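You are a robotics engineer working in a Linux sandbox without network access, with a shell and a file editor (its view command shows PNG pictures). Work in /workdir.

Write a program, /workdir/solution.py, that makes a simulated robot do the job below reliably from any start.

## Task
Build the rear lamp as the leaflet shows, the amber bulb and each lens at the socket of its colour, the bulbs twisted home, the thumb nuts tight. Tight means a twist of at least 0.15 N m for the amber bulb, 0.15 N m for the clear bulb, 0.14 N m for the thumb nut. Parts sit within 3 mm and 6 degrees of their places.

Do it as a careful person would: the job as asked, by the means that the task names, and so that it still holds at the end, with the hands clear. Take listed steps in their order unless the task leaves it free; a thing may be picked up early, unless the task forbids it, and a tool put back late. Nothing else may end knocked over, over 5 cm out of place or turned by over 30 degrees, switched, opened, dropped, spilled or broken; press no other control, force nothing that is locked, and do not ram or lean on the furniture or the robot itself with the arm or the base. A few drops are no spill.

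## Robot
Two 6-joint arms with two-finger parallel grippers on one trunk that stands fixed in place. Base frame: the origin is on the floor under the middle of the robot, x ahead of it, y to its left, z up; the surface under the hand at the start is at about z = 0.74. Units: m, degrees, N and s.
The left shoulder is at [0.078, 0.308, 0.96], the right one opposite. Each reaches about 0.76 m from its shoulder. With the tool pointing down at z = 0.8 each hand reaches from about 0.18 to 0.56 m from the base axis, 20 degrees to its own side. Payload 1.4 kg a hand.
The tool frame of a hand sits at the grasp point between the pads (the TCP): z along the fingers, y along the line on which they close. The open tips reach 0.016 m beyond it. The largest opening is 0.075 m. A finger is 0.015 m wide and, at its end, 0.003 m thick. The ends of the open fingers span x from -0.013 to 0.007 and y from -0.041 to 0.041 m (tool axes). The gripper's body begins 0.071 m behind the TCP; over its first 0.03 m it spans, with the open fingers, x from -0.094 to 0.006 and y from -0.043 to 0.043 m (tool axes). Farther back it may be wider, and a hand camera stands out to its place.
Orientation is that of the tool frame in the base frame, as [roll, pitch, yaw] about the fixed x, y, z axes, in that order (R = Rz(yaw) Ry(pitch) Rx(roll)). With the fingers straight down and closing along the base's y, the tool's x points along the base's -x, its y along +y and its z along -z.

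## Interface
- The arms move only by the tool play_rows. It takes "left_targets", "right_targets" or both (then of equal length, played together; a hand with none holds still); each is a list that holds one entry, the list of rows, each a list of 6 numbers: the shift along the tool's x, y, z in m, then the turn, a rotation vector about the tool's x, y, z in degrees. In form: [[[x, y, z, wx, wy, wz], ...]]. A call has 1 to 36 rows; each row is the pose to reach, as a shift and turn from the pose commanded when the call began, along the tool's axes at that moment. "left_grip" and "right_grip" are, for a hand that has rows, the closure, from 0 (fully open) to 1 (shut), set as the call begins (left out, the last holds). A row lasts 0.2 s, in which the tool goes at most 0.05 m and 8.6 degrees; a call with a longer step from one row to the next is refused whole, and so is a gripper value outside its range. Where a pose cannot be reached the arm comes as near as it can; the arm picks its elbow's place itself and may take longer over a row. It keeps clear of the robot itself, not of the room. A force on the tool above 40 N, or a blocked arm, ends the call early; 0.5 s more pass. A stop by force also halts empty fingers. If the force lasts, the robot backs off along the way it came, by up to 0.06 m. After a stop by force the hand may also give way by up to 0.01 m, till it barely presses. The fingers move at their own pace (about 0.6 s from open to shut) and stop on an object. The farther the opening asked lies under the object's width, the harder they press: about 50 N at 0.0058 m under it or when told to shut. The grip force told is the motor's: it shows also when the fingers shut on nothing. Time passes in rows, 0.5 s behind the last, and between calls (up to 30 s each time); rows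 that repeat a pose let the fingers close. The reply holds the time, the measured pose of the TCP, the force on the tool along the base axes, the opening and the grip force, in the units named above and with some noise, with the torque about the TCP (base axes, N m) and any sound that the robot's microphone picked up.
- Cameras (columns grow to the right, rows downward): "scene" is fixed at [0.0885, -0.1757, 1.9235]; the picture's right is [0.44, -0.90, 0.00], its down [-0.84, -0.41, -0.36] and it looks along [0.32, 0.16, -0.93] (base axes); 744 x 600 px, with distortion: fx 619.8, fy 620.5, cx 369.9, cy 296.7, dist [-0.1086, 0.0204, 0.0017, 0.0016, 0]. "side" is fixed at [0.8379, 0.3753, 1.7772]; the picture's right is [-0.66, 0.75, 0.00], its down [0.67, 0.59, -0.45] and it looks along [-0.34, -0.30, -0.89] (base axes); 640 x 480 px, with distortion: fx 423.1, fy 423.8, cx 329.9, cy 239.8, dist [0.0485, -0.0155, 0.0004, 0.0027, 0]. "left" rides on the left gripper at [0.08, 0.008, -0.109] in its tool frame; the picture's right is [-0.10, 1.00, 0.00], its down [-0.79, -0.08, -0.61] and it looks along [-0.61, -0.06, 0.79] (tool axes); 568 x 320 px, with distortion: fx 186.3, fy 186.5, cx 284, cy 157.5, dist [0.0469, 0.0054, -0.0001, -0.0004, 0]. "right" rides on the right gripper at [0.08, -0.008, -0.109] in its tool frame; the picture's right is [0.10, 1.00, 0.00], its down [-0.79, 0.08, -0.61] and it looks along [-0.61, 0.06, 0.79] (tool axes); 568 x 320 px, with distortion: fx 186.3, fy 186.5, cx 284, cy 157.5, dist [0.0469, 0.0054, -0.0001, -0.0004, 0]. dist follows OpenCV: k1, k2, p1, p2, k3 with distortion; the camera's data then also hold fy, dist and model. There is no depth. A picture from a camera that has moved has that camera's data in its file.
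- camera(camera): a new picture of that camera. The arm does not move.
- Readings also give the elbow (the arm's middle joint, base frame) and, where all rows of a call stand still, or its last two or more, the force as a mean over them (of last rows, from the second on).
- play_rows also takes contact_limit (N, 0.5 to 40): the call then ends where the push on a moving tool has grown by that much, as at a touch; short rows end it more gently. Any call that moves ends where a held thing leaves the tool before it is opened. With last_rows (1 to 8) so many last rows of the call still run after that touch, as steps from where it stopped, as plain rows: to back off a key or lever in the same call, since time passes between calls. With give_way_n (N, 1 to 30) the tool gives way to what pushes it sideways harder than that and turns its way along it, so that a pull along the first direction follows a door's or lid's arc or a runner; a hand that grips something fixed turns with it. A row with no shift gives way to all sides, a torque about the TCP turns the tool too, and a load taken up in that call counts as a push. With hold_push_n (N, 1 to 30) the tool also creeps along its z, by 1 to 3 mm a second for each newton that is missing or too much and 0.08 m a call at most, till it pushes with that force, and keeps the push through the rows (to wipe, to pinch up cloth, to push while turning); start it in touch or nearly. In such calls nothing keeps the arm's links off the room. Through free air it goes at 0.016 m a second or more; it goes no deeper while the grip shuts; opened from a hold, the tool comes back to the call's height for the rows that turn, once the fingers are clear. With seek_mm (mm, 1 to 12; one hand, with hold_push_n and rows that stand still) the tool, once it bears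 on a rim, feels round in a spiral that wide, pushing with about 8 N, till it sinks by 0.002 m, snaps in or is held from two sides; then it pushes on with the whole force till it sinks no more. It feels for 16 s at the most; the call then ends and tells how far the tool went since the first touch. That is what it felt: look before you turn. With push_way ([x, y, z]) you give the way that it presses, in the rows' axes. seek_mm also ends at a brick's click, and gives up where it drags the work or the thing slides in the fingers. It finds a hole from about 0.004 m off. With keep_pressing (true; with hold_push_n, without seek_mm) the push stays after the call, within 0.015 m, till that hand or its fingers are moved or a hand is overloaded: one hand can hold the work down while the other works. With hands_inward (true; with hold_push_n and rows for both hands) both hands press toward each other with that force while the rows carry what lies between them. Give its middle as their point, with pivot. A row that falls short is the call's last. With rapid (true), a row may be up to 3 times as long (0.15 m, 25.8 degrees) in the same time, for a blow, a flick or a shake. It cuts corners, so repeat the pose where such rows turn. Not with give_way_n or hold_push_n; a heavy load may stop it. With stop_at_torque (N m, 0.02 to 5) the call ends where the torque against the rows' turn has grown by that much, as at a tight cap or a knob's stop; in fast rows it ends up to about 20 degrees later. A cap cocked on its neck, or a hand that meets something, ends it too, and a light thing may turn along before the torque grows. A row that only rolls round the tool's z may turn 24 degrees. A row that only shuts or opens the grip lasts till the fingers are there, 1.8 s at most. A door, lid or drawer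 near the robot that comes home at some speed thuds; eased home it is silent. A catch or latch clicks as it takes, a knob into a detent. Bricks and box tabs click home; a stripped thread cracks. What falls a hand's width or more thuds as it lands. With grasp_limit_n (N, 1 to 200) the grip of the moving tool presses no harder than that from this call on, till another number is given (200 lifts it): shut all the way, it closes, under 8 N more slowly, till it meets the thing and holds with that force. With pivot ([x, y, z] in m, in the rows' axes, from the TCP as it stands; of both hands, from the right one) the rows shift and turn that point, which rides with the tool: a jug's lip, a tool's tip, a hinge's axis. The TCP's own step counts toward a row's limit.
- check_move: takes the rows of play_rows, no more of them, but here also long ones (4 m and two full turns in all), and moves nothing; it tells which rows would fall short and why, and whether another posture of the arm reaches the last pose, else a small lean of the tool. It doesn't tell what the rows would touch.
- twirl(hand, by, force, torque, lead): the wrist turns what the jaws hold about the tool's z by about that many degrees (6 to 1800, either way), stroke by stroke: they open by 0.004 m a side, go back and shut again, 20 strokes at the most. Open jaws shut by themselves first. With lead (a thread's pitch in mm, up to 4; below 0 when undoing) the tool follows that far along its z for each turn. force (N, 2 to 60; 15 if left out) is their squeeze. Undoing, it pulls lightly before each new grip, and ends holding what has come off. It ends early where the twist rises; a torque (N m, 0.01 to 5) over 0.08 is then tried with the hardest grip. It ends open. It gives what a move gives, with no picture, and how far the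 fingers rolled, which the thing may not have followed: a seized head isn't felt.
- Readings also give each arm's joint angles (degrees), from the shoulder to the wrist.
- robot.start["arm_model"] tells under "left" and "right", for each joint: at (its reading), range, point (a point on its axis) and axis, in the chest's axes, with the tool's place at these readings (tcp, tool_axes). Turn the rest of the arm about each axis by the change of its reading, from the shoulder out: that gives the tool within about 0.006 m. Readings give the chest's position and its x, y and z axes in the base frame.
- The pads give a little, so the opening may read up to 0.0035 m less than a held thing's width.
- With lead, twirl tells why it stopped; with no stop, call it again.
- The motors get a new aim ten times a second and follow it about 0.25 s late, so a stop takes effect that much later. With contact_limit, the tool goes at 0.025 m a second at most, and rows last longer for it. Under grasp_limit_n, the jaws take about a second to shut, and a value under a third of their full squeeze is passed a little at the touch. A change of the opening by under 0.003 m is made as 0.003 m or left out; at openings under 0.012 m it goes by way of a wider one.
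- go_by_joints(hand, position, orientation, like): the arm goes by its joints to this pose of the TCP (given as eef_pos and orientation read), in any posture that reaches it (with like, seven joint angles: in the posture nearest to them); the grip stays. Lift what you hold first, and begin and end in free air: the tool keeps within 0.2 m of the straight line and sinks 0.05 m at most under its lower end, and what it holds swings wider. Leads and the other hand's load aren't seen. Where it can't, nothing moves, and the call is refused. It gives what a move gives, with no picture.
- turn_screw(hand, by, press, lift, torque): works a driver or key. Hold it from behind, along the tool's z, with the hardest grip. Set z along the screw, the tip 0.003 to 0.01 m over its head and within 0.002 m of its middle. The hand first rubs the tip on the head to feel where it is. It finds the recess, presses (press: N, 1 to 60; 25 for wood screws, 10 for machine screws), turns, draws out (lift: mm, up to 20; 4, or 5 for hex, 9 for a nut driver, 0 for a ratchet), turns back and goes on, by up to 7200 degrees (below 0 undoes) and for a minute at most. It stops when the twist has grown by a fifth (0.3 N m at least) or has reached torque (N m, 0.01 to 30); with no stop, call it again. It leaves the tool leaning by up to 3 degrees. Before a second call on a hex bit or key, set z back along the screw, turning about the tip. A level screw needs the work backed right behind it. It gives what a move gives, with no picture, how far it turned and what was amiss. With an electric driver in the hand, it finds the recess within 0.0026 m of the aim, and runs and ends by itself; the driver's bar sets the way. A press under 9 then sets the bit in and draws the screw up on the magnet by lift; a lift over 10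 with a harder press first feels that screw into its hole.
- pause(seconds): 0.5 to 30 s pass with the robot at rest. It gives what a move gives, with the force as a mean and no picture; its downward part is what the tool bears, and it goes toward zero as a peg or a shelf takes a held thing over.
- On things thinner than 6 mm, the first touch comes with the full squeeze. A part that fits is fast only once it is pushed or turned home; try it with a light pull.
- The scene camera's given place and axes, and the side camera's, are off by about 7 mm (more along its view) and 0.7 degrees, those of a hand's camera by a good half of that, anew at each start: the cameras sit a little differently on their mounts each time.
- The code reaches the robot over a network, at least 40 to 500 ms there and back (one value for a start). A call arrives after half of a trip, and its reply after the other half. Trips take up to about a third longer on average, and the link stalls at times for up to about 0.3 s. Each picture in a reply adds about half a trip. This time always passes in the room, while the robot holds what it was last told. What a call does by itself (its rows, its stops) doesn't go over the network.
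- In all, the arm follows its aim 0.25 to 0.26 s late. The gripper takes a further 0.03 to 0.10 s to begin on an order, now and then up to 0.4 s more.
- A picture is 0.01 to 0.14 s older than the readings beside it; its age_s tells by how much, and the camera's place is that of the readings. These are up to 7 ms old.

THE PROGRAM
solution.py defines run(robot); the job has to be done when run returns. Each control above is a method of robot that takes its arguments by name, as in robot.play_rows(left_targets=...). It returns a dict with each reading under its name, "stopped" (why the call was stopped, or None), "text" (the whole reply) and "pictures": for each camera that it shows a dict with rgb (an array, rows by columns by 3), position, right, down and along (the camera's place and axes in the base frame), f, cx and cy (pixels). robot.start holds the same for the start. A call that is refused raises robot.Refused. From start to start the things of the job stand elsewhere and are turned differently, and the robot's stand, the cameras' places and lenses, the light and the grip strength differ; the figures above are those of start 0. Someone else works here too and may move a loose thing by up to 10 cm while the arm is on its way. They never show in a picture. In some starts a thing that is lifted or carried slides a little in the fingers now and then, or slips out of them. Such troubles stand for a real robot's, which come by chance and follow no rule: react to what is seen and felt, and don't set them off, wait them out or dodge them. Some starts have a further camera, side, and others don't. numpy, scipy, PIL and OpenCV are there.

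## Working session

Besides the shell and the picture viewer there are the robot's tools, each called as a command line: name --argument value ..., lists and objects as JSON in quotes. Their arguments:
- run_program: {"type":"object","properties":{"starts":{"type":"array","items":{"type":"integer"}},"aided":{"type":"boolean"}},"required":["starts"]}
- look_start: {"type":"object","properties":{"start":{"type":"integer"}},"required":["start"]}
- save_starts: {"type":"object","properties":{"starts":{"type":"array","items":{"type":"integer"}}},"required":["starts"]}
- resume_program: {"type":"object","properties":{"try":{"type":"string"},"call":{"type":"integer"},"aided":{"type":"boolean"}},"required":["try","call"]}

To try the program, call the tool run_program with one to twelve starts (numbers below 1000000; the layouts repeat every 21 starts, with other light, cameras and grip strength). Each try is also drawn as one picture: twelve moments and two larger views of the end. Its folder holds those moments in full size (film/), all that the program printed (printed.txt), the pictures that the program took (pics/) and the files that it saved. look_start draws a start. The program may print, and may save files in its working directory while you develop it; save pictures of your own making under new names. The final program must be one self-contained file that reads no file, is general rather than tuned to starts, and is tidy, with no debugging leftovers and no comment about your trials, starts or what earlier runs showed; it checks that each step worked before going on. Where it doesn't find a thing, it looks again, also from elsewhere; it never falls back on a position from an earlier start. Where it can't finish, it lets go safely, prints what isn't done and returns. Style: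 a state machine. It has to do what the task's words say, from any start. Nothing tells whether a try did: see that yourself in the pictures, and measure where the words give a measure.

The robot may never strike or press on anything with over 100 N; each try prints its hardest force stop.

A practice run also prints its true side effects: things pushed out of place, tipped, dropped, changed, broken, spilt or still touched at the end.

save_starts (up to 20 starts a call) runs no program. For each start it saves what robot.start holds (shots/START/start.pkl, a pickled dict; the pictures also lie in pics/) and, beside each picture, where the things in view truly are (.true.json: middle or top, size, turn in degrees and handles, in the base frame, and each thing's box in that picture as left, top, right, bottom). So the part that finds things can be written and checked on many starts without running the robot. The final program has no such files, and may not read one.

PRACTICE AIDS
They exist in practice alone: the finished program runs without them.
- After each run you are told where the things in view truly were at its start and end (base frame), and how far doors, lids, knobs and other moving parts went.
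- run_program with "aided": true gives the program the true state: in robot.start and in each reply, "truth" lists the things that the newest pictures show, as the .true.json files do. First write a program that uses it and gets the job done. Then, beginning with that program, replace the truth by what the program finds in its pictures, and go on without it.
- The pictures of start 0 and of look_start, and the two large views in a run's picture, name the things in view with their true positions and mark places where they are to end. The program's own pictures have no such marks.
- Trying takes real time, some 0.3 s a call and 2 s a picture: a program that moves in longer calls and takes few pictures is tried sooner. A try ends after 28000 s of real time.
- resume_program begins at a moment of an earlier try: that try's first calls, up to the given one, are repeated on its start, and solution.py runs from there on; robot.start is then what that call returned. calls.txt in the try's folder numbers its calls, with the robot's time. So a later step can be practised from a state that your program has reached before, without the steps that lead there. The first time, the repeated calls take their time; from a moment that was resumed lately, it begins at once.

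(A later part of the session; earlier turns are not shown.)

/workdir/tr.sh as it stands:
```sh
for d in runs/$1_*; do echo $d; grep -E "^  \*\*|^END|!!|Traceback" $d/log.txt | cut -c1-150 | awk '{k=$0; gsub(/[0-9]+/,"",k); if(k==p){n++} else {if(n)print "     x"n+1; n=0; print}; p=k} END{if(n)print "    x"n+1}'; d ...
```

run_program --starts '[254,257,261,263,264,266,267,272,278,284,287,288]' --aided true

```text
start 254: the program ran to its end; ended at 1793 s after 887 calls; force stops 1, the hardest at 40 N; side effects: none; picture: runs/093_start254/film.png
truly, at the start (base frame, m): lamp housing middle [0.592, -0.046, 0.764], turned -25.0 degrees; reflector bowl middle [0.425, 0.377, 0.756], turned -1.0 degrees; amber lens middle [0.536, -0.542, 0.759], turned -12.0 degrees; reflector bowl middle [0.509, 0.118, 0.756], turned -58.0 degrees; red lens middle [0.582, -0.202, 0.759], turned -90.0 degrees; reflector bowl middle [0.71, 0.105, 0.756], turned 1.0 degrees; clear lens middle [0.583, -0.346, 0.759], turned -95.0 degrees; blue seal middle [0.73, 0.322, 0.758], turned -63.0 degrees; chrome bezel middle [0.696, -0.328, 0.76], turned -97.0 degrees; amber bulb middle [0.498, 0.272, 0.769], turned -85.0 degrees; clear bulb middle [0.436, 0.246, 0.751], turned -111.0 degrees; clear bulb middle [0.467, 0.465, 0.751], turned 114.0 degrees; thumb nut middle [0.463, -0.23, 0.747], turned -34.0 degrees; thumb nut middle [0.414, -0.321, 0.747], turned -170.0 degrees; bulb block middle [0.498, 0.272, 0.748], turned -85.0 degrees; reflector block middle [0.578, 0.306, 0.747], turned -90.0 degrees
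truly, at the end (base frame, m): lamp housing middle [0.469, -0.043, 0.764], turned -81.0 degrees; reflector bowl middle [0.451, 0.029, 0.764], turned 9.0 degrees; amber lens middle [0.452, 0.029, 0.791], turned 145.0 degrees; reflector bowl middle [0.463, -0.044, 0.764], turned -76.0 degrees; red lens middle [0.464, -0.044, 0.791], turned -68.0 degrees; reflector bowl middle [0.475, -0.117, 0.764], turned -41.0 degrees; clear lens middle [0.475, -0.118, 0.791], turned -97.0 degrees; blue seal middle [0.463, -0.044, 0.771], turned -81.0 degrees; chrome bezel middle [0.463, -0.044, 0.779], turned -81.0 degrees; amber bulb middle [0.451, 0.029, 0.777], turned 114.0 degrees; clear bulb middle [0.463, -0.044, 0.777], turned 103.0 degrees; clear bulb middle [0.474, -0.117, 0.777], turned 145.0 degrees; thumb nut middle [0.441, 0.092, 0.789], turned -70.0 degrees; thumb nut middle [0.485, -0.18, 0.789], turned -144.0 degrees
The lamp is built.
setbacks 2

start 257: the program ran to its end; ended at 1945 s after 890 calls; force stops 0; side effects: none; picture: runs/093_start257/film.png
truly, at the start (base frame, m): lamp housing middle [0.561, -0.042, 0.764], turned -148.0 degrees; reflector bowl middle [0.564, 0.414, 0.756], turned -112.0 degrees; amber lens middle [0.462, -0.534, 0.759], turned -139.0 degrees; reflector bowl middle [0.465, 0.425, 0.756], turned 161.0 degrees; red lens middle [0.432, -0.276, 0.759], turned 1.0 degrees; reflector bowl middle [0.588, 0.16, 0.764], turned -151.0 degrees; clear lens middle [0.548, -0.26, 0.759], turned -97.0 degrees; blue seal middle [0.771, 0.267, 0.758], turned -116.0 degrees; chrome bezel middle [0.665, -0.382, 0.76], turned -85.0 degrees; amber bulb middle [0.367, 0.244, 0.751], turned 101.0 degrees; clear bulb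 middle [0.363, 0.176, 0.751], turned 93.0 degrees; clear bulb middle [0.456, 0.273, 0.769], turned -99.0 degrees; thumb nut middle [0.435, -0.364, 0.747], turned -122.0 degrees; thumb nut middle [0.506, -0.365, 0.747], turned -41.0 degrees; bulb block middle [0.447, 0.216, 0.748], turned -99.0 degrees; reflector block middle [0.566, 0.273, 0.747], turned -85.0 degrees
truly, at the end (base frame, m): lamp housing middle [0.424, -0.075, 0.764], turned -89.0 degrees; reflector bowl middle [0.416, -0.075, 0.764], turned 158.0 degrees; amber lens middle [0.416, -0.001, 0.791], turned -48.0 degrees; reflector bowl middle [0.416, -0.001, 0.764], turned 101.0 degrees; red lens middle [0.417, -0.075, 0.791], turned 3.0 degrees; reflector bowl middle [0.419, -0.149, 0.764], turned 171.0 degrees; clear lens middle [0.419, -0.149, 0.791], turned -65.0 degrees; blue seal middle [0.417, -0.074, 0.771], turned -89.0 degrees; chrome bezel middle [0.417, -0.076, 0.779], turned -89.0 degrees; amber bulb middle [0.415, -0.001, 0.777], turned 96.0 degrees; clear bulb middle [0.417, -0.075, 0.777], turned 97.0 degrees; clear bulb middle [0.418, -0.149, 0.777], turned 112.0 degrees; thumb nut middle [0.414, 0.063, 0.789], turned 1.0 degrees; thumb nut middle [0.42, -0.213, 0.789], turned -49.0 degrees
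The lamp is built.
setbacks 1

start 261: the program ran to its end; ended at 1979 s after 917 calls; force stops 0; side effects: none; picture: runs/093_start261/film.png
truly, at the start (base frame, m): lamp housing middle [0.581, 0.001, 0.764], turned -93.0 degrees; reflector bowl middle [0.588, 0.503, 0.756], turned -58.0 degrees; amber lens middle [0.485, -0.482, 0.759], turned 52.0 degrees; reflector bowl middle [0.459, 0.037, 0.756], turned 105.0 degrees; red lens middle [0.579, -0.24, 0.759], turned -80.0 degrees; reflector bowl middle [0.725, 0.129, 0.756], turned 21.0 degrees; clear lens middle [0.545, -0.365, 0.759], turned -118.0 degrees; blue seal middle [0.71, 0.34, 0.758], turned -96.0 degrees; chrome bezel middle [0.73, -0.377, 0.76], turned -94.0 degrees; amber bulb middle [0.417, 0.343, 0.751], turned -117.0 degrees; clear bulb middle [0.459, 0.12, 0.751], turned -177.0 degrees; clear bulb middle [0.487, 0.445, 0.751], turned -49.0 degrees; thumb nut middle [0.438, -0.185, 0.747], turned 118.0 degrees; thumb nut middle [0.437, -0.255, 0.747], turned 46.0 degrees; bulb block middle [0.483, 0.276, 0.748], turned -90.0 degrees; reflector block middle [0.578, 0.306, 0.747], turned -90.0 degrees
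truly, at the end (base frame, m): lamp housing middle [0.437, 0.016, 0.764], turned -83.0 degrees; reflector bowl middle [0.43, 0.015, 0.764], turned -115.0 degrees; amber lens middle [0.421, 0.088, 0.791], turned 120.0 degrees; reflector bowl middle [0.421, 0.088, 0.764], turned -152.0 degrees; red lens middle [0.43, 0.015, 0.791], turned -83.0 degrees; reflector bowl middle [0.44, -0.059, 0.764], turned -41.0 degrees; clear lens middle [0.44, -0.059, 0.791], turned -123.0 degrees; blue seal middle [0.43, 0.014, 0.771], turned -83.0 degrees; chrome bezel middle [0.431, 0.014, 0.779], turned -83.0 degrees; amber bulb middle [0.421, 0.088, 0.777], turned 122.0 degrees; clear bulb middle [0.43, 0.015, 0.777], turned 83.0 degrees; clear bulb middle [0.44, -0.059, 0.777], turned 102.0 degrees; thumb nut middle [0.413, 0.152, 0.789], turned 88.0 degrees; thumb nut middle [0.448, -0.122, 0.789], turned 105.0 degrees
The lamp is built.
setbacks 2

start 263: the program ran to its end; ended at 1517 s after 806 calls; force stops 0; side effects: none; picture: runs/093_start263/film.png
truly, at the start (base frame, m): lamp housing middle [0.585, 0.055, 0.764], turned 9.0 degrees; reflector bowl middle [0.549, 0.421, 0.76], turned -104.0 degrees; amber lens middle [0.57, -0.362, 0.759], turned -87.0 degrees; reflector bowl middle [0.578, 0.302, 0.764], turned 99.0 degrees; red lens middle [0.525, -0.108, 0.759], turned 121.0 degrees; reflector bowl middle [0.509, 0.603, 0.756], turned 109.0 degrees; clear lens middle [0.557, -0.264, 0.759], turned 93.0 degrees; blue seal middle [0.698, 0.437, 0.758], turned -93.0 degrees; chrome bezel middle [0.673, -0.275, 0.76], turned -91.0 degrees; amber bulb middle [0.406, 0.312, 0.751], turned 64.0 degrees; clear bulb middle [0.533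, 0.177, 0.751], turned -57.0 degrees; clear bulb middle [0.416, 0.431, 0.751], turned 25.0 degrees; thumb nut middle [0.546, -0.185, 0.747], turned -3.0 degrees; thumb nut middle [0.429, -0.274, 0.747], turned 66.0 degrees; bulb block middle [0.483, 0.376, 0.748], turned -90.0 degrees; reflector block middle [0.578, 0.346, 0.747], turned -99.0 degrees
truly, at the end (base frame, m): lamp housing middle [0.429, 0.029, 0.764], turned 93.0 degrees; reflector bowl middle [0.432, 0.103, 0.764], turned -137.0 degrees; amber lens middle [0.442, -0.045, 0.791], turned -55.0 degrees; reflector bowl middle [0.436, 0.03, 0.764], turned 62.0 degrees; red lens middle [0.437, 0.029, 0.791], turned 75.0 degrees; reflector bowl middle [0.441, -0.045, 0.764], turned 43.0 degrees; clear lens middle [0.432, 0.103, 0.791], turned 146.0 degrees; blue seal middle [0.436, 0.03, 0.771], turned -87.0 degrees; chrome bezel middle [0.437, 0.03, 0.779], turned -87.0 degrees; amber bulb middle [0.441, -0.044, 0.777], turned 110.0 degrees; clear bulb middle [0.432, 0.103, 0.777], turned 118.0 degrees; clear bulb middle [0.436, 0.03, 0.777], turned 119.0 degrees; thumb nut middle [0.428, 0.167, 0.789], turned 23.0 degrees; thumb nut middle [0.444, -0.108, 0.789], turned 26.0 degrees
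The lamp is built.
setbacks 0

start 264: the program ran to its end; ended at 1897 s after 984 calls; force stops 0; side effects: none; picture: runs/093_start264/film.png
truly, at the start (base frame, m): lamp housing middle [0.606, -0.104, 0.764], turned -173.0 degrees; reflector bowl middle [0.45, 0.501, 0.756], turned -88.0 degrees; amber lens middle [0.545, -0.444, 0.759], turned -135.0 degrees; reflector bowl middle [0.701, 0.019, 0.756], turned -122.0 degrees; red lens middle [0.578, -0.244, 0.759], turned -90.0 degrees; reflector bowl middle [0.543, 0.096, 0.756], turned -83.0 degrees; clear lens middle [0.468, -0.316, 0.759], turned -89.0 degrees; blue seal middle [0.696, 0.322, 0.758], turned -98.0 degrees; chrome bezel middle [0.706, -0.386, 0.76], turned -97.0 degrees; amber bulb middle [0.418, 0.225, 0.751], turned -179.0 degrees; clear bulb middle [0.45, 0.136, 0.751], turned 97.0 degrees; clear bulb middle [0.425, 0.307, 0.751], turned 73.0 degrees; thumb nut middle [0.561, -0.312, 0.747], turned 140.0 degrees; thumb nut middle [0.422, -0.432, 0.747], turned 2.0 degrees; bulb block middle [0.483, 0.276, 0.748], turned -90.0 degrees; reflector block middle [0.578, 0.306, 0.747], turned -90.0 degrees
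truly, at the end (base frame, m): lamp housing middle [0.456, -0.092, 0.764], turned -89.0 degrees; reflector bowl middle [0.449, -0.018, 0.764], turned -161.0 degrees; amber lens middle [0.449, -0.018, 0.791], turned -80.0 degrees; reflector bowl middle [0.451, -0.166, 0.764], turned -170.0 degrees; red lens middle [0.45, -0.092, 0.791], turned 6.0 degrees; reflector bowl middle [0.45, -0.092, 0.764], turned -114.0 degrees; clear lens middle [0.451, -0.166, 0.791], turned -58.0 degrees; blue seal middle [0.45, -0.092, 0.771], turned -89.0 degrees; chrome bezel middle [0.45, -0.093, 0.779], turned -89.0 degrees; amber bulb middle [0.448, -0.018, 0.777], turned 112.0 degrees; clear bulb middle [0.45, -0.166, 0.777], turned 140.0 degrees; clear bulb middle [0.449, -0.092, 0.777], turned 89.0 degrees; thumb nut middle [0.448, 0.046, 0.789], turned 135.0 degrees; thumb nut middle [0.451, -0.23, 0.789], turned 16.0 degrees
The lamp is built.
setbacks 1

start 266: the program ran to its end; ended at 1904 s after 897 calls; force stops 0; side effects: none; picture: runs/093_start266/film.png
truly, at the start (base frame, m): lamp housing middle [0.575, -0.014, 0.764], turned -90.0 degrees; reflector bowl middle [0.453, 0.475, 0.756], turned 128.0 degrees; amber lens middle [0.513, -0.51, 0.759], turned 3.0 degrees; reflector bowl middle [0.531, 0.336, 0.764], turned -83.0 degrees; red lens middle [0.44, -0.117, 0.759], turned -26.0 degrees; reflector bowl middle [0.701, -0.015, 0.756], turned -122.0 degrees; clear lens middle [0.548, -0.348, 0.759], turned 28.0 degrees; blue seal middle [0.697, 0.346, 0.758], turned -63.0 degrees; chrome bezel middle [0.668, -0.385, 0.76], turned -87.0 degrees; amber bulb middle [0.378, 0.235, 0.751], turned -53.0 degrees; clear bulb middle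 [0.435, 0.021, 0.751], turned 159.0 degrees; clear bulb middle [0.367, 0.351, 0.751], turned -45.0 degrees; thumb nut middle [0.388, -0.271, 0.747], turned 120.0 degrees; thumb nut middle [0.445, -0.452, 0.747], turned -158.0 degrees; bulb block middle [0.433, 0.276, 0.748], turned -90.0 degrees; reflector block middle [0.53, 0.299, 0.747], turned -98.0 degrees
truly, at the end (base frame, m): lamp housing middle [0.439, -0.1, 0.764], turned -74.0 degrees; amber lens middle [0.412, -0.031, 0.791], turned 60.0 degrees; reflector bowl middle [0.432, -0.102, 0.764], turned -125.0 degrees; red lens middle [0.433, -0.102, 0.791], turned -34.0 degrees; reflector bowl middle [0.453, -0.173, 0.764], turned 177.0 degrees; clear lens middle [0.453, -0.174, 0.791], turned 4.0 degrees; blue seal middle [0.432, -0.102, 0.771], turned -74.0 degrees; chrome bezel middle [0.433, -0.102, 0.779], turned -74.0 degrees; amber bulb middle [0.412, -0.031, 0.777], turned 102.0 degrees; clear bulb middle [0.454, -0.173, 0.777], turned -179.0 degrees; thumb nut middle [0.472, -0.234, 0.789], turned 89.0 degrees; thumb nut middle [0.394, 0.03, 0.789], turned -124.0 degrees
The lamp is built.
setbacks 1

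start 267: the program ran to its end; ended at 1447 s after 748 calls; force stops 0; side effects: none; picture: runs/093_start267/film.png
truly, at the start (base frame, m): lamp housing middle [0.463, 0.107, 0.764], turned 117.0 degrees; reflector bowl middle [0.513, 0.578, 0.76], turned -85.0 degrees; amber lens middle [0.484, -0.357, 0.759], turned -118.0 degrees; reflector bowl middle [0.486, 0.442, 0.76], turned -107.0 degrees; red lens middle [0.478, -0.131, 0.759], turned -121.0 degrees; reflector bowl middle [0.661, 0.042, 0.756], turned -123.0 degrees; clear lens middle [0.538, -0.251, 0.759], turned 165.0 degrees; blue seal middle [0.668, 0.393, 0.758], turned -102.0 degrees; chrome bezel middle [0.671, -0.201, 0.76], turned -94.0 degrees; amber bulb middle [0.433, 0.376, 0.769], turned -90.0 degrees; clear bulb middle [0.373, 0.369, 0.751], turned -29.0 degrees; clear bulb middle [0.383, 0.451, 0.751], turned 48.0 degrees; thumb nut middle [0.396, -0.113, 0.747], turned -129.0 degrees; thumb nut middle [0.384, -0.16, 0.747], turned 89.0 degrees; bulb block middle [0.433, 0.376, 0.748], turned -90.0 degrees; reflector block middle [0.538, 0.439, 0.747], turned -95.0 degrees
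truly, at the end (base frame, m): lamp housing middle [0.417, 0.073, 0.764], turned 94.0 degrees; reflector bowl middle [0.424, 0.073, 0.764], turned -122.0 degrees; amber lens middle [0.43, -0.001, 0.791], turned -83.0 degrees; reflector bowl middle [0.419, 0.147, 0.764], turned 160.0 degrees; red lens middle [0.425, 0.073, 0.791], turned -100.0 degrees; reflector bowl middle [0.43, -0.001, 0.764], turned -157.0 degrees; clear lens middle [0.42, 0.147, 0.791], turned -130.0 degrees; blue seal middle [0.424, 0.073, 0.771], turned -86.0 degrees; chrome bezel middle [0.424, 0.074, 0.779], turned -86.0 degrees; amber bulb middle [0.429, -0.001, 0.777], turned 133.0 degrees; clear bulb middle [0.418, 0.147, 0.777], turned -14.0 degrees; clear bulb middle [0.424, 0.073, 0.777], turned 105.0 degrees; thumb nut middle [0.414, 0.211, 0.789], turned 70.0 degrees; thumb nut middle [0.433, -0.065, 0.789], turned 81.0 degrees
The lamp is built.
setbacks 0

start 272: the program ran to its end; ended at 1802 s after 893 calls; force stops 0; side effects: none; picture: runs/093_start272/film.png
truly, at the start (base frame, m): lamp housing middle [0.472, -0.044, 0.764], turned -88.0 degrees; reflector bowl middle [0.715, 0.013, 0.756], turned -91.0 degrees; amber lens middle [0.527, -0.492, 0.759], turned 176.0 degrees; reflector bowl middle [0.586, 0.097, 0.756], turned 7.0 degrees; red lens middle [0.581, -0.182, 0.759], turned 3.0 degrees; reflector bowl middle [0.63, -0.066, 0.756], turned -108.0 degrees; clear lens middle [0.516, -0.37, 0.759], turned -9.0 degrees; blue seal middle [0.679, 0.323, 0.758], turned -92.0 degrees; chrome bezel middle [0.686, -0.306, 0.76], turned -85.0 degrees; amber bulb middle [0.427, 0.236, 0.751], turned 82.0 degrees; clear bulb middle [0.41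, 0.149, 0.751], turned -180.0 degrees; clear bulb middle [0.513, 0.424, 0.751], turned -131.0 degrees; thumb nut middle [0.503, -0.287, 0.747], turned -81.0 degrees; thumb nut middle [0.447, -0.339, 0.747], turned 154.0 degrees; bulb block middle [0.483, 0.276, 0.748], turned -90.0 degrees; reflector block middle [0.578, 0.306, 0.747], turned -90.0 degrees
truly, at the end (base frame, m): lamp housing middle [0.477, -0.045, 0.764], turned -90.0 degrees; reflector bowl middle [0.468, 0.028, 0.764], turned -84.0 degrees; amber lens middle [0.468, 0.028, 0.791], turned -122.0 degrees; reflector bowl middle [0.469, -0.045, 0.764], turned -14.0 degrees; red lens middle [0.468, -0.045, 0.791], turned 35.0 degrees; reflector bowl middle [0.469, -0.119, 0.764], turned -126.0 degrees; clear lens middle [0.47, -0.119, 0.791], turned -4.0 degrees; blue seal middle [0.469, -0.045, 0.771], turned -89.0 degrees; chrome bezel middle [0.469, -0.045, 0.779], turned -89.0 degrees; amber bulb middle [0.469, 0.029, 0.777], turned 116.0 degrees; clear bulb middle [0.47, -0.119, 0.777], turned 164.0 degrees; clear bulb middle [0.47, -0.045, 0.777], turned 93.0 degrees; thumb nut middle [0.469, 0.093, 0.789], turned -35.0 degrees; thumb nut middle [0.47, -0.183, 0.789], turned 103.0 degrees
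The lamp is built.
setbacks 1

start 278: the program ran to its end; ended at 1145 s after 531 calls; force stops 0; side effects: none; picture: runs/093_start278/film.png
truly, at the start (base frame, m): lamp housing middle [0.561, -0.042, 0.764], turned -148.0 degrees; reflector bowl middle [0.564, 0.414, 0.756], turned -112.0 degrees; amber lens middle [0.462, -0.534, 0.759], turned -139.0 degrees; reflector bowl middle [0.465, 0.425, 0.756], turned 161.0 degrees; red lens middle [0.432, -0.276, 0.759], turned 1.0 degrees; reflector bowl middle [0.588, 0.16, 0.764], turned -151.0 degrees; clear lens middle [0.548, -0.26, 0.759], turned -97.0 degrees; blue seal middle [0.771, 0.267, 0.758], turned -116.0 degrees; chrome bezel middle [0.665, -0.382, 0.76], turned -85.0 degrees; amber bulb middle [0.367, 0.244, 0.751], turned 101.0 degrees; clear bulb middle [0.363, 0.176, 0.751], turned 93.0 degrees; clear bulb middle [0.456, 0.273, 0.769], turned -99.0 degrees; thumb nut middle [0.435, -0.364, 0.747], turned -122.0 degrees; thumb nut middle [0.506, -0.365, 0.747], turned -41.0 degrees; bulb block middle [0.447, 0.216, 0.748], turned -99.0 degrees; reflector block middle [0.566, 0.273, 0.747], turned -85.0 degrees
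truly, at the end (base frame, m): lamp housing middle [0.415, -0.076, 0.764], turned -90.0 degrees; reflector bowl middle [0.409, -0.075, 0.764], turned 179.0 degrees; amber lens middle [0.462, -0.534, 0.759], turned -139.0 degrees; reflector bowl middle [0.409, -0.001, 0.764], turned 148.0 degrees; red lens middle [0.417, -0.438, 0.759], turned -19.0 degrees; reflector bowl middle [0.602, 0.129, 0.761], turned -156.0 degrees; clear lens middle [0.548, -0.26, 0.759], turned -97.0 degrees; blue seal middle [0.721, 0.289, 0.758], turned -119.0 degrees; chrome bezel middle [0.665, -0.382, 0.76], turned -85.0 degrees; amber bulb middle [0.367, 0.244, 0.751], turned 101.0 degrees; clear bulb middle [0.363, 0.176, 0.751], turned 93.0 degrees; clear bulb middle [0.456, 0.273, 0.769], turned -99.0 degrees; thumb nut middle [0.435, -0.364, 0.747], turned -122.0 degrees; thumb nut middle [0.506, -0.365, 0.747], turned -41.0 degrees; bezel rest middle [0.665, -0.382, 0.748], turned -85.0 degrees; fuse carton middle [0.538, -0.896, 0.75], turned -93.0 degrees
setbacks 17

start 284: the program ran to its end; ended at 1594 s after 859 calls; force stops 0; side effects: none; picture: runs/093_start284/film.png
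truly, at the start (base frame, m): lamp housing middle [0.585, 0.055, 0.764], turned 9.0 degrees; reflector bowl middle [0.549, 0.421, 0.76], turned -104.0 degrees; amber lens middle [0.57, -0.362, 0.759], turned -87.0 degrees; reflector bowl middle [0.578, 0.302, 0.764], turned 99.0 degrees; red lens middle [0.525, -0.108, 0.759], turned 121.0 degrees; reflector bowl middle [0.509, 0.603, 0.756], turned 109.0 degrees; clear lens middle [0.557, -0.264, 0.759], turned 93.0 degrees; blue seal middle [0.698, 0.437, 0.758], turned -93.0 degrees; chrome bezel middle [0.673, -0.275, 0.76], turned -91.0 degrees; amber bulb middle [0.406, 0.312, 0.751], turned 64.0 degrees; clear bulb middle [0.533, 0.177, 0.751], turned -57.0 degrees; clear bulb middle [0.416, 0.431, 0.751], turned 25.0 degrees; thumb nut middle [0.546, -0.185, 0.747], turned -3.0 degrees; thumb nut middle [0.429, -0.274, 0.747], turned 66.0 degrees; bulb block middle [0.483, 0.376, 0.748], turned -90.0 degrees; reflector block middle [0.578, 0.346, 0.747], turned -99.0 degrees
truly, at the end (base frame, m): lamp housing middle [0.429, 0.031, 0.764], turned 91.0 degrees; reflector bowl middle [0.435, 0.105, 0.764], turned -143.0 degrees; amber lens middle [0.439, -0.043, 0.791], turned -117.0 degrees; reflector bowl middle [0.436, 0.031, 0.764], turned 59.0 degrees; red lens middle [0.437, 0.031, 0.791], turned -160.0 degrees; reflector bowl middle [0.438, -0.043, 0.764], turned 27.0 degrees; clear lens middle [0.435, 0.105, 0.791], turned 113.0 degrees; blue seal middle [0.436, 0.031, 0.771], turned -89.0 degrees; chrome bezel middle [0.436, 0.03, 0.779], turned -89.0 degrees; amber bulb middle [0.437, -0.043, 0.777], turned 107.0 degrees; clear bulb middle [0.434, 0.105, 0.777], turned -14.0 degrees; clear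 bulb middle [0.436, 0.031, 0.777], turned 121.0 degrees; thumb nut middle [0.433, 0.169, 0.789], turned 38.0 degrees; thumb nut middle [0.439, -0.107, 0.789], turned 23.0 degrees
The lamp is built.
setbacks 1

start 287: the program ran to its end; ended at 2107 s after 977 calls; force stops 0; side effects: none; picture: runs/093_start287/film.png
truly, at the start (base frame, m): lamp housing middle [0.575, -0.014, 0.764], turned -90.0 degrees; reflector bowl middle [0.453, 0.475, 0.756], turned 128.0 degrees; amber lens middle [0.513, -0.51, 0.759], turned 3.0 degrees; reflector bowl middle [0.531, 0.336, 0.764], turned -83.0 degrees; red lens middle [0.44, -0.117, 0.759], turned -26.0 degrees; reflector bowl middle [0.701, -0.015, 0.756], turned -122.0 degrees; clear lens middle [0.548, -0.348, 0.759], turned 28.0 degrees; blue seal middle [0.697, 0.346, 0.758], turned -63.0 degrees; chrome bezel middle [0.668, -0.385, 0.76], turned -87.0 degrees; amber bulb middle [0.378, 0.235, 0.751], turned -53.0 degrees; clear bulb middle [0.435, 0.021, 0.751], turned 159.0 degrees; clear bulb middle [0.367, 0.351, 0.751], turned -45.0 degrees; thumb nut middle [0.388, -0.271, 0.747], turned 120.0 degrees; thumb nut middle [0.445, -0.452, 0.747], turned -158.0 degrees; bulb block middle [0.433, 0.276, 0.748], turned -90.0 degrees; reflector block middle [0.53, 0.299, 0.747], turned -98.0 degrees
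truly, at the end (base frame, m): lamp housing middle [0.444, -0.101, 0.764], turned -74.0 degrees; reflector bowl middle [0.417, -0.031, 0.764], turned 26.0 degrees; amber lens middle [0.417, -0.031, 0.791], turned 69.0 degrees; red lens middle [0.438, -0.102, 0.791], turned -31.0 degrees; reflector bowl middle [0.458, -0.174, 0.764], turned 153.0 degrees; clear lens middle [0.458, -0.173, 0.791], turned 64.0 degrees; blue seal middle [0.437, -0.102, 0.771], turned -74.0 degrees; chrome bezel middle [0.437, -0.103, 0.779], turned -74.0 degrees; amber bulb middle [0.416, -0.031, 0.777], turned 100.0 degrees; clear bulb middle [0.457, -0.174, 0.777], turned -178.0 degrees; clear bulb middle [0.437, -0.102, 0.777], turned 92.0 degrees; thumb nut middle [0.475, -0.235, 0.789], turned 94.0 degrees; thumb nut middle [0.398, 0.03, 0.789], turned -118.0 degrees
The lamp is built.
setbacks 4

start 288: the program ran to its end; ended at 1550 s after 786 calls; force stops 0; side effects: none; picture: runs/093_start288/film.png
truly, at the start (base frame, m): lamp housing middle [0.463, 0.107, 0.764], turned 117.0 degrees; reflector bowl middle [0.513, 0.578, 0.76], turned -85.0 degrees; amber lens middle [0.484, -0.357, 0.759], turned -118.0 degrees; reflector bowl middle [0.486, 0.442, 0.76], turned -107.0 degrees; red lens middle [0.478, -0.131, 0.759], turned -121.0 degrees; reflector bowl middle [0.661, 0.042, 0.756], turned -123.0 degrees; clear lens middle [0.538, -0.251, 0.759], turned 165.0 degrees; blue seal middle [0.668, 0.393, 0.758], turned -102.0 degrees; chrome bezel middle [0.671, -0.201, 0.76], turned -94.0 degrees; amber bulb middle [0.433, 0.376, 0.769], turned -90.0 degrees; clear bulb middle [0.373, 0.369, 0.751], turned -29.0 degrees; clear bulb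 middle [0.383, 0.451, 0.751], turned 48.0 degrees; thumb nut middle [0.396, -0.113, 0.747], turned -129.0 degrees; thumb nut middle [0.384, -0.16, 0.747], turned 89.0 degrees; bulb block middle [0.433, 0.376, 0.748], turned -90.0 degrees; reflector block middle [0.538, 0.439, 0.747], turned -95.0 degrees
truly, at the end (base frame, m): lamp housing middle [0.414, 0.069, 0.764], turned 96.0 degrees; reflector bowl middle [0.422, 0.07, 0.764], turned -117.0 degrees; amber lens middle [0.429, -0.004, 0.791], turned -52.0 degrees; reflector bowl middle [0.415, 0.143, 0.764], turned 152.0 degrees; red lens middle [0.422, 0.07, 0.791], turned -106.0 degrees; reflector bowl middle [0.429, -0.004, 0.764], turned -170.0 degrees; clear lens middle [0.414, 0.144, 0.791], turned -130.0 degrees; blue seal middle [0.421, 0.07, 0.771], turned -84.0 degrees; chrome bezel middle [0.422, 0.071, 0.779], turned -84.0 degrees; amber bulb middle [0.429, -0.004, 0.777], turned 127.0 degrees; clear bulb middle [0.414, 0.144, 0.777], turned -7.0 degrees; clear bulb middle [0.421, 0.07, 0.777], turned 101.0 degrees; thumb nut middle [0.408, 0.207, 0.789], turned -69.0 degrees; thumb nut middle [0.435, -0.067, 0.789], turned 158.0 degrees
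The lamp is built.
setbacks 1
```

```bash
cd /workdir && sh tr.sh 093; grep -v "survey [lr]" runs/093_start278/log.txt | cut -c1-170 | sed -n '30,150p'
```

```text
runs/093_start254
  ** check: the left arm stopped: stopped in row 31 (left hand): the force on the tool passed its limit at 40 N (the readings are from after the stop)
  ** fit: the right arm stopped: stopped in row 7 (right hand): the held thing left the tool; the commanded pose is now the measured one
  ** The lamp is built.
END END calls 887 t 1793.2 real 2138 cpu 165 setbacks 2
runs/093_start257
  ** fetch: the clear bulb is not where it was
  ** The lamp is built.
END END calls 890 t 1944.5 real 2170 cpu 181 setbacks 1
runs/093_start261
  ** fetch: the reflector is not where it was
  ** fit: the thumb nut does not go in
  ** The lamp is built.
END END calls 917 t 1978.4 real 2230 cpu 160 setbacks 2
runs/093_start263
  ** The lamp is built.
END END calls 806 t 1516.5 real 1884 cpu 137 setbacks 0
runs/093_start264
  ** fit: the thumb nut does not go in
  ** The lamp is built.
END END calls 984 t 1897.2 real 2228 cpu 171 setbacks 1
runs/093_start266
  ** fetch: the grip on the reflector is 0 mm wide
  ** The lamp is built.
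END END calls 897 t 1903.2 real 2120 cpu 171 setbacks 1
runs/093_start267
  ** The lamp is built.
END END calls 748 t 1446.9 real 1819 cpu 126 setbacks 0
runs/093_start272
  ** fit: the thumb nut does not go in
  ** The lamp is built.
END END calls 893 t 1801.9 real 2364 cpu 144 setbacks 1
runs/093_start278
  ** fetch: the reflector is not where it was
  ** fetch: there is no way to bring the reflector to its seat
  ** fetch: the reflector is not where it was
     x2
  ** fetch: the grip on the reflector is 13 mm wide
END SURVEY calls 531 t 1143.8 real 1186 cpu 298 setbacks 17
runs/093_start284
  ** fetch: the right arm stopped: stopped in row 7 (right hand): the held thing left the tool; the commanded pose is now the measured one
  ** The lamp is built.
END END calls 859 t 1593.5 real 1935 cpu 148 setbacks 1
runs/093_start287
  ** fetch: the grip on the reflector is 0 mm wide
  ** fetch: the reflector slipped out
  !! 243 right hand out of reach, approached as far as the arm can: row 1 (row 1: joint 6 at its end (1 is at the shoulder); short by 0.02 m and 5.0 d
  ** fit: the left arm stopped: stopped in row 21 (left hand): the held thing left the tool; the commanded pose is now the measured one
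  ** fetch: the thumb nut is not where it was
  ** The lamp is built.
END END calls 977 t 2106.7 real 2382 cpu 211 setbacks 4
runs/093_start288
  ** fetch: the thumb nut is not where it was
  ** The lamp is built.
END END calls 786 t 1550.3 real 1845 cpu 131 setbacks 1
INSPECT clear bulb @49 t110
  L51 clear bulb 0.67>0.70/72e[5,-6,0]t82/82
INSPECT reflector @51 t112
  L53 refl 0.61~0.62/255e[1,0,0]
INSPECT reflector @53 t119
  L55 refl 0.63/193e[1,0,0] | refl 0.69~0.71/204e[2,2,0]
INSPECT seal @55 t124
  L57 seal 0.95/439e[4,4,0]
HAUL reflector @57 t130
  L62 seal 0.85/671e[4,4,0]
  L69 seal 0.98/467e[5,3,0]
HAUL reflector @69 t147
  L74 seal 0.88/665e[5,3,0]
  L81 refl? 0.38/206e[-6,12,3]t61/0 | seal 0.96/470e[6,2,0]
HAUL reflector @81 t165
  pick red lens [ 442.6 -273.5  759. ] right cost 0.6 lean 0 pitch 0 -> [ 430. -436.  740.]
  L86 housing 0.93/192e[12,0,0] | clear lens 0.87/92e[11,1,0] | nut 1.00/44e[10,4,0] | red lens 0.84/159e[11,3,0]
  L88 housing 0.89/229e[12,0,0] | clear lens 0.78/86e[11,1,0] | nut 1.00/53e[10,4,0] | red lens 0.84/178e[12,3,0]
  settled [ 1.6 -0.1  1.7] 0
  shut 57.6 23.7 z28
  L93 red lens 0.83/132e[12,3,0]
  L95 clear lens 0.81/124e[12,1,1] | nut 1.00/45e[11,3,0] | nut 1.00/22e[11,2,0] | red lens 0.84/132e[12,3,2]t1/0
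  release red lens off [0.  0.  1.6] tilt 0.2 F [-0.3 -0.8  3.9]
  L99 clear lens 0.86/120e[13,1,1] | nut 1.00/43e[12,3,0] | red lens 0.83~0.83/160e[13,2,0]
HAUL reflector @99 t198
  pull -0.138 [ -51.8 -193.2]
  L103 bezel 0.80/159e[12,2,0] | clear lens 0.75/124e[13,1,1] | housing 0.91/143e[13,0,0]
  shut 5.1 20.7 z55
INSPECT housing @111 t223
  L114 bezel 0.74/177e[11,2,0] | clear lens 0.84/72e[13,1,1] | housing 0.93/231e[12,1,0]
HAUL reflector @114 t226
  pull 0.138 [-141.4  141.4]
  L118 housing 0.95/138e[12,1,0]
  shut 5.1 21.1 z56
INSPECT housing @126 t250
  L129 housing 0.95/265e[14,0,0]
HAUL reflector @129 t253
FETCH reflector @129 t253
  pick reflector [467.2 423.5 756. ] left cost 1.8 lean 5 pitch 5 -> [422.2  -1.7 751. ]
  L134 seal 0.91/192e[6,3,0] | refl 0.72/99e[2,0,0] | refl 0.66~0.65/234e[2,-2,0]
  L136 seal 0.93/197e[6,3,0] | refl 0.71/84e[2,0,0] | refl 0.67~0.65/253e[2,-2,0]
  settled [0.5 1.1 1.5] 0
  shut 52.4 49.9 z40
  L141 refl 0.72/204e[1,-2,1]t0/2
FIT reflector @141 t281
  L143 housing 0.92/425e[12,-2,0] | refl 0.72/207e[11,-3,0]t2/0
  unsure [0.9 0.8] z 0.5 major 4 sight 3 -0.84 tool y 101
  L145 housing 0.84/432e[11,-3,0] | refl 0.60~0.56/210e[10,-3,0]t2/1
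  settled [1.2 0.1 1.1] 3
  release reflector off [ 0.8 -0.8  0.5] tilt 0.5 F [-1.8  0.9  1.7]
CHECK reflector @155 t314
  seated 0.87 d1.0 [ 0.3 -0.5 -0.3] t1
  astray 0.89 d1.5 [-0.1 -1.  -0.8] t1
  L158 housing 0.98/240e[11,-3,0] | refl 0.87~0.89/179e[9,-4,0]
FETCH reflector @158 t318
  pick reflector [567.5 413.9 755.8] left cost 2.2 lean 20 pitch 20 -> [418.7 -79.4 751. ]
  L161 seal 0.98/378e[7,2,0] | refl 0.78~0.79/229e[4,0,0]
  L163 seal 0.93/334e[7,2,0] | refl 0.72~0.71/230e[4,0,0]
  settled [-1.1  0.6  2. ] 0
  shut 51.9 49.5 z41
  L168 refl 0.59~0.59/156e[3,0,1]t0/2
FIT reflector @168 t338
  L170 housing 0.83/315e[10,-4,0] | refl 0.67/156e[9,-3,0]t1/1
  unsure [1.  0.8] z 0.5 major 128 sight -55 -0.67 tool y 41
  L172 housing 0.80/355e[11,-4,0] | refl 0.60~0.62/155e[9,-3,1]t2/1
  settled [0.3 1.1 0.4] 2
  release reflector off [1.3 0.6 1.8] tilt 0.4 F [0.  1.1 3.3]
CHECK reflector @181 t370
  seated 0.88 d1.0 [ 0.4 -0.6 -0.2] t0
  astray 0.88 d1.4 [ 0.  -1.1 -0.7] t1
  L184 housing 0.85/377e[10,-4,0] | refl 0.88~0.88/180e[10,-4,0]
FETCH reflector @184 t372
  pick reflector [597.  159.8 763.7] left cost 2.9 lean 30 pitch 30 -> [ 419.1 -154.   750.8]
  L187 seal 0.97/518e[7,1,0] | refl? 0.24>0.44/157e[-6,13,3]t61/0
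  L189 seal 0.98/546e[7,1,0] | refl? 0.19>0.47/63e[-6,13,3]t61/0
  ** fetch: the reflector is not where it was
RECOVER reflector @190 t393
SURVEY reflector @191 t394
INSPECT reflector @191 t394
  L193 housing 0.87/318e[12,-3,0] | seal 0.99/376e[7,1,0] | refl? 0.16>0.46/145e[-6,13,3]t61/0
  L195 seal 0.94/374e[7,2,0] | refl? 0.35>0.53/135e[-6,13,3]t61/0
  L197 seal 0.98/204e[6,2,0] | refl? 0.18>0.69/60e[-6,13,3]t61/0
SURVEY reflector @197 t411
  survey scene [ 342. -660.  532.] leaflet  | reflector block  | bulb block  | reflector LOST
  survey side [ 342. -660.  532.] leaflet  | reflector block  | bulb block  | reflector e[17,-27,-5]t61/0
INSPECT reflector @200 t424
  L205 housing 0.82/333e[13,-3,0] | refl? 0.33>0.42/146e[17,-27,-5]t61/0
  L207 seal 0.94/496e[6,2,0] | refl? 0.21>0.48/157e[17,-27,-5]t61/0
  L209 refl? 0.19>0.37/139e[17,-27,-5]t61/0
SURVEY reflector @209 t448
  survey scene [ 342. -662.  532.] leaflet  | reflector block  | bulb block  | reflector LOST
  survey side [ 342. -662.  532.] leaflet  | reflector block  | bulb block  | reflector LOST
INSPECT reflector @218 t466
  L220 seal 0.98/274e[6,2,0] | refl? 0.26>0.62/97e[-155,137,-5]t61/0
  L222 refl? 0.15>0.61/59e[-155,137,-5]t61/0
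  L224 seal 0.95/172e[6,2,0] | refl? 0.18>0.67/61e[-155,137,-5]t61/0
SURVEY reflector @224 t488
  survey scene [ 342. -662.  532.] leaflet  | reflector block  | bulb block  | reflector LOST
  survey side [ 342. -662.  532.] leaflet  | reflector block  | bulb block  | reflector LOST
  L235 seal 0.94/317e[7,2,0]
  L238 housing 0.87/276e[12,-3,0]
  L241 seal 0.97/474e[6,2,0]
INSPECT reflector @242 t516
  L246 refl? 0.26~0.24/160e[237,-503,-8]
  L248 bezel 0.98/178e[12,3,0] | refl? 0.23>0.31/81e[237,-503,-8]
  L250 bezel 0.91/92e[12,3,-1] | refl? 0.22>0.71/59e[-6,13,3]t61/0
SURVEY reflector @250 t540
INSPECT reflector @250 t540
  L254 housing 0.83/329e[13,-3,0] | seal 1.00/353e[6,2,0] | refl? 0.25>0.59/64e[-6,13,3]t61/0
  L256 seal 0.96/367e[6,2,0] | refl? 0.44>0.55/141e[-6,13,3]t61/0
  L258 seal 0.97/203e[6,2,0] | refl? 0.19>0.68/60e[-6,13,3]t61/0
SURVEY reflector @258 t575
  survey scene [ 342. -662.  532.] leaflet  | reflector block  | bulb block  | reflector LOST
  survey side [ 342. -662.  532.] leaflet  | reflector block  | bulb block  | reflector LOST
  L267 seal 0.94/322e[6,2,0]
  L270 housing 0.87/278e[12,-3,0]
  L275 seal 0.97/472e[6,2,0]
INSPECT reflector @276 t606
  L282 refl? 0.21>0.29/109e[373,-507,-8]
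  L284 refl? 0.22>0.33/68e[373,-507,-8]
  L286 bezel 0.94/417e[12,3,-1] | refl? 0.20>0.32/117e[373,-507,-8]
```

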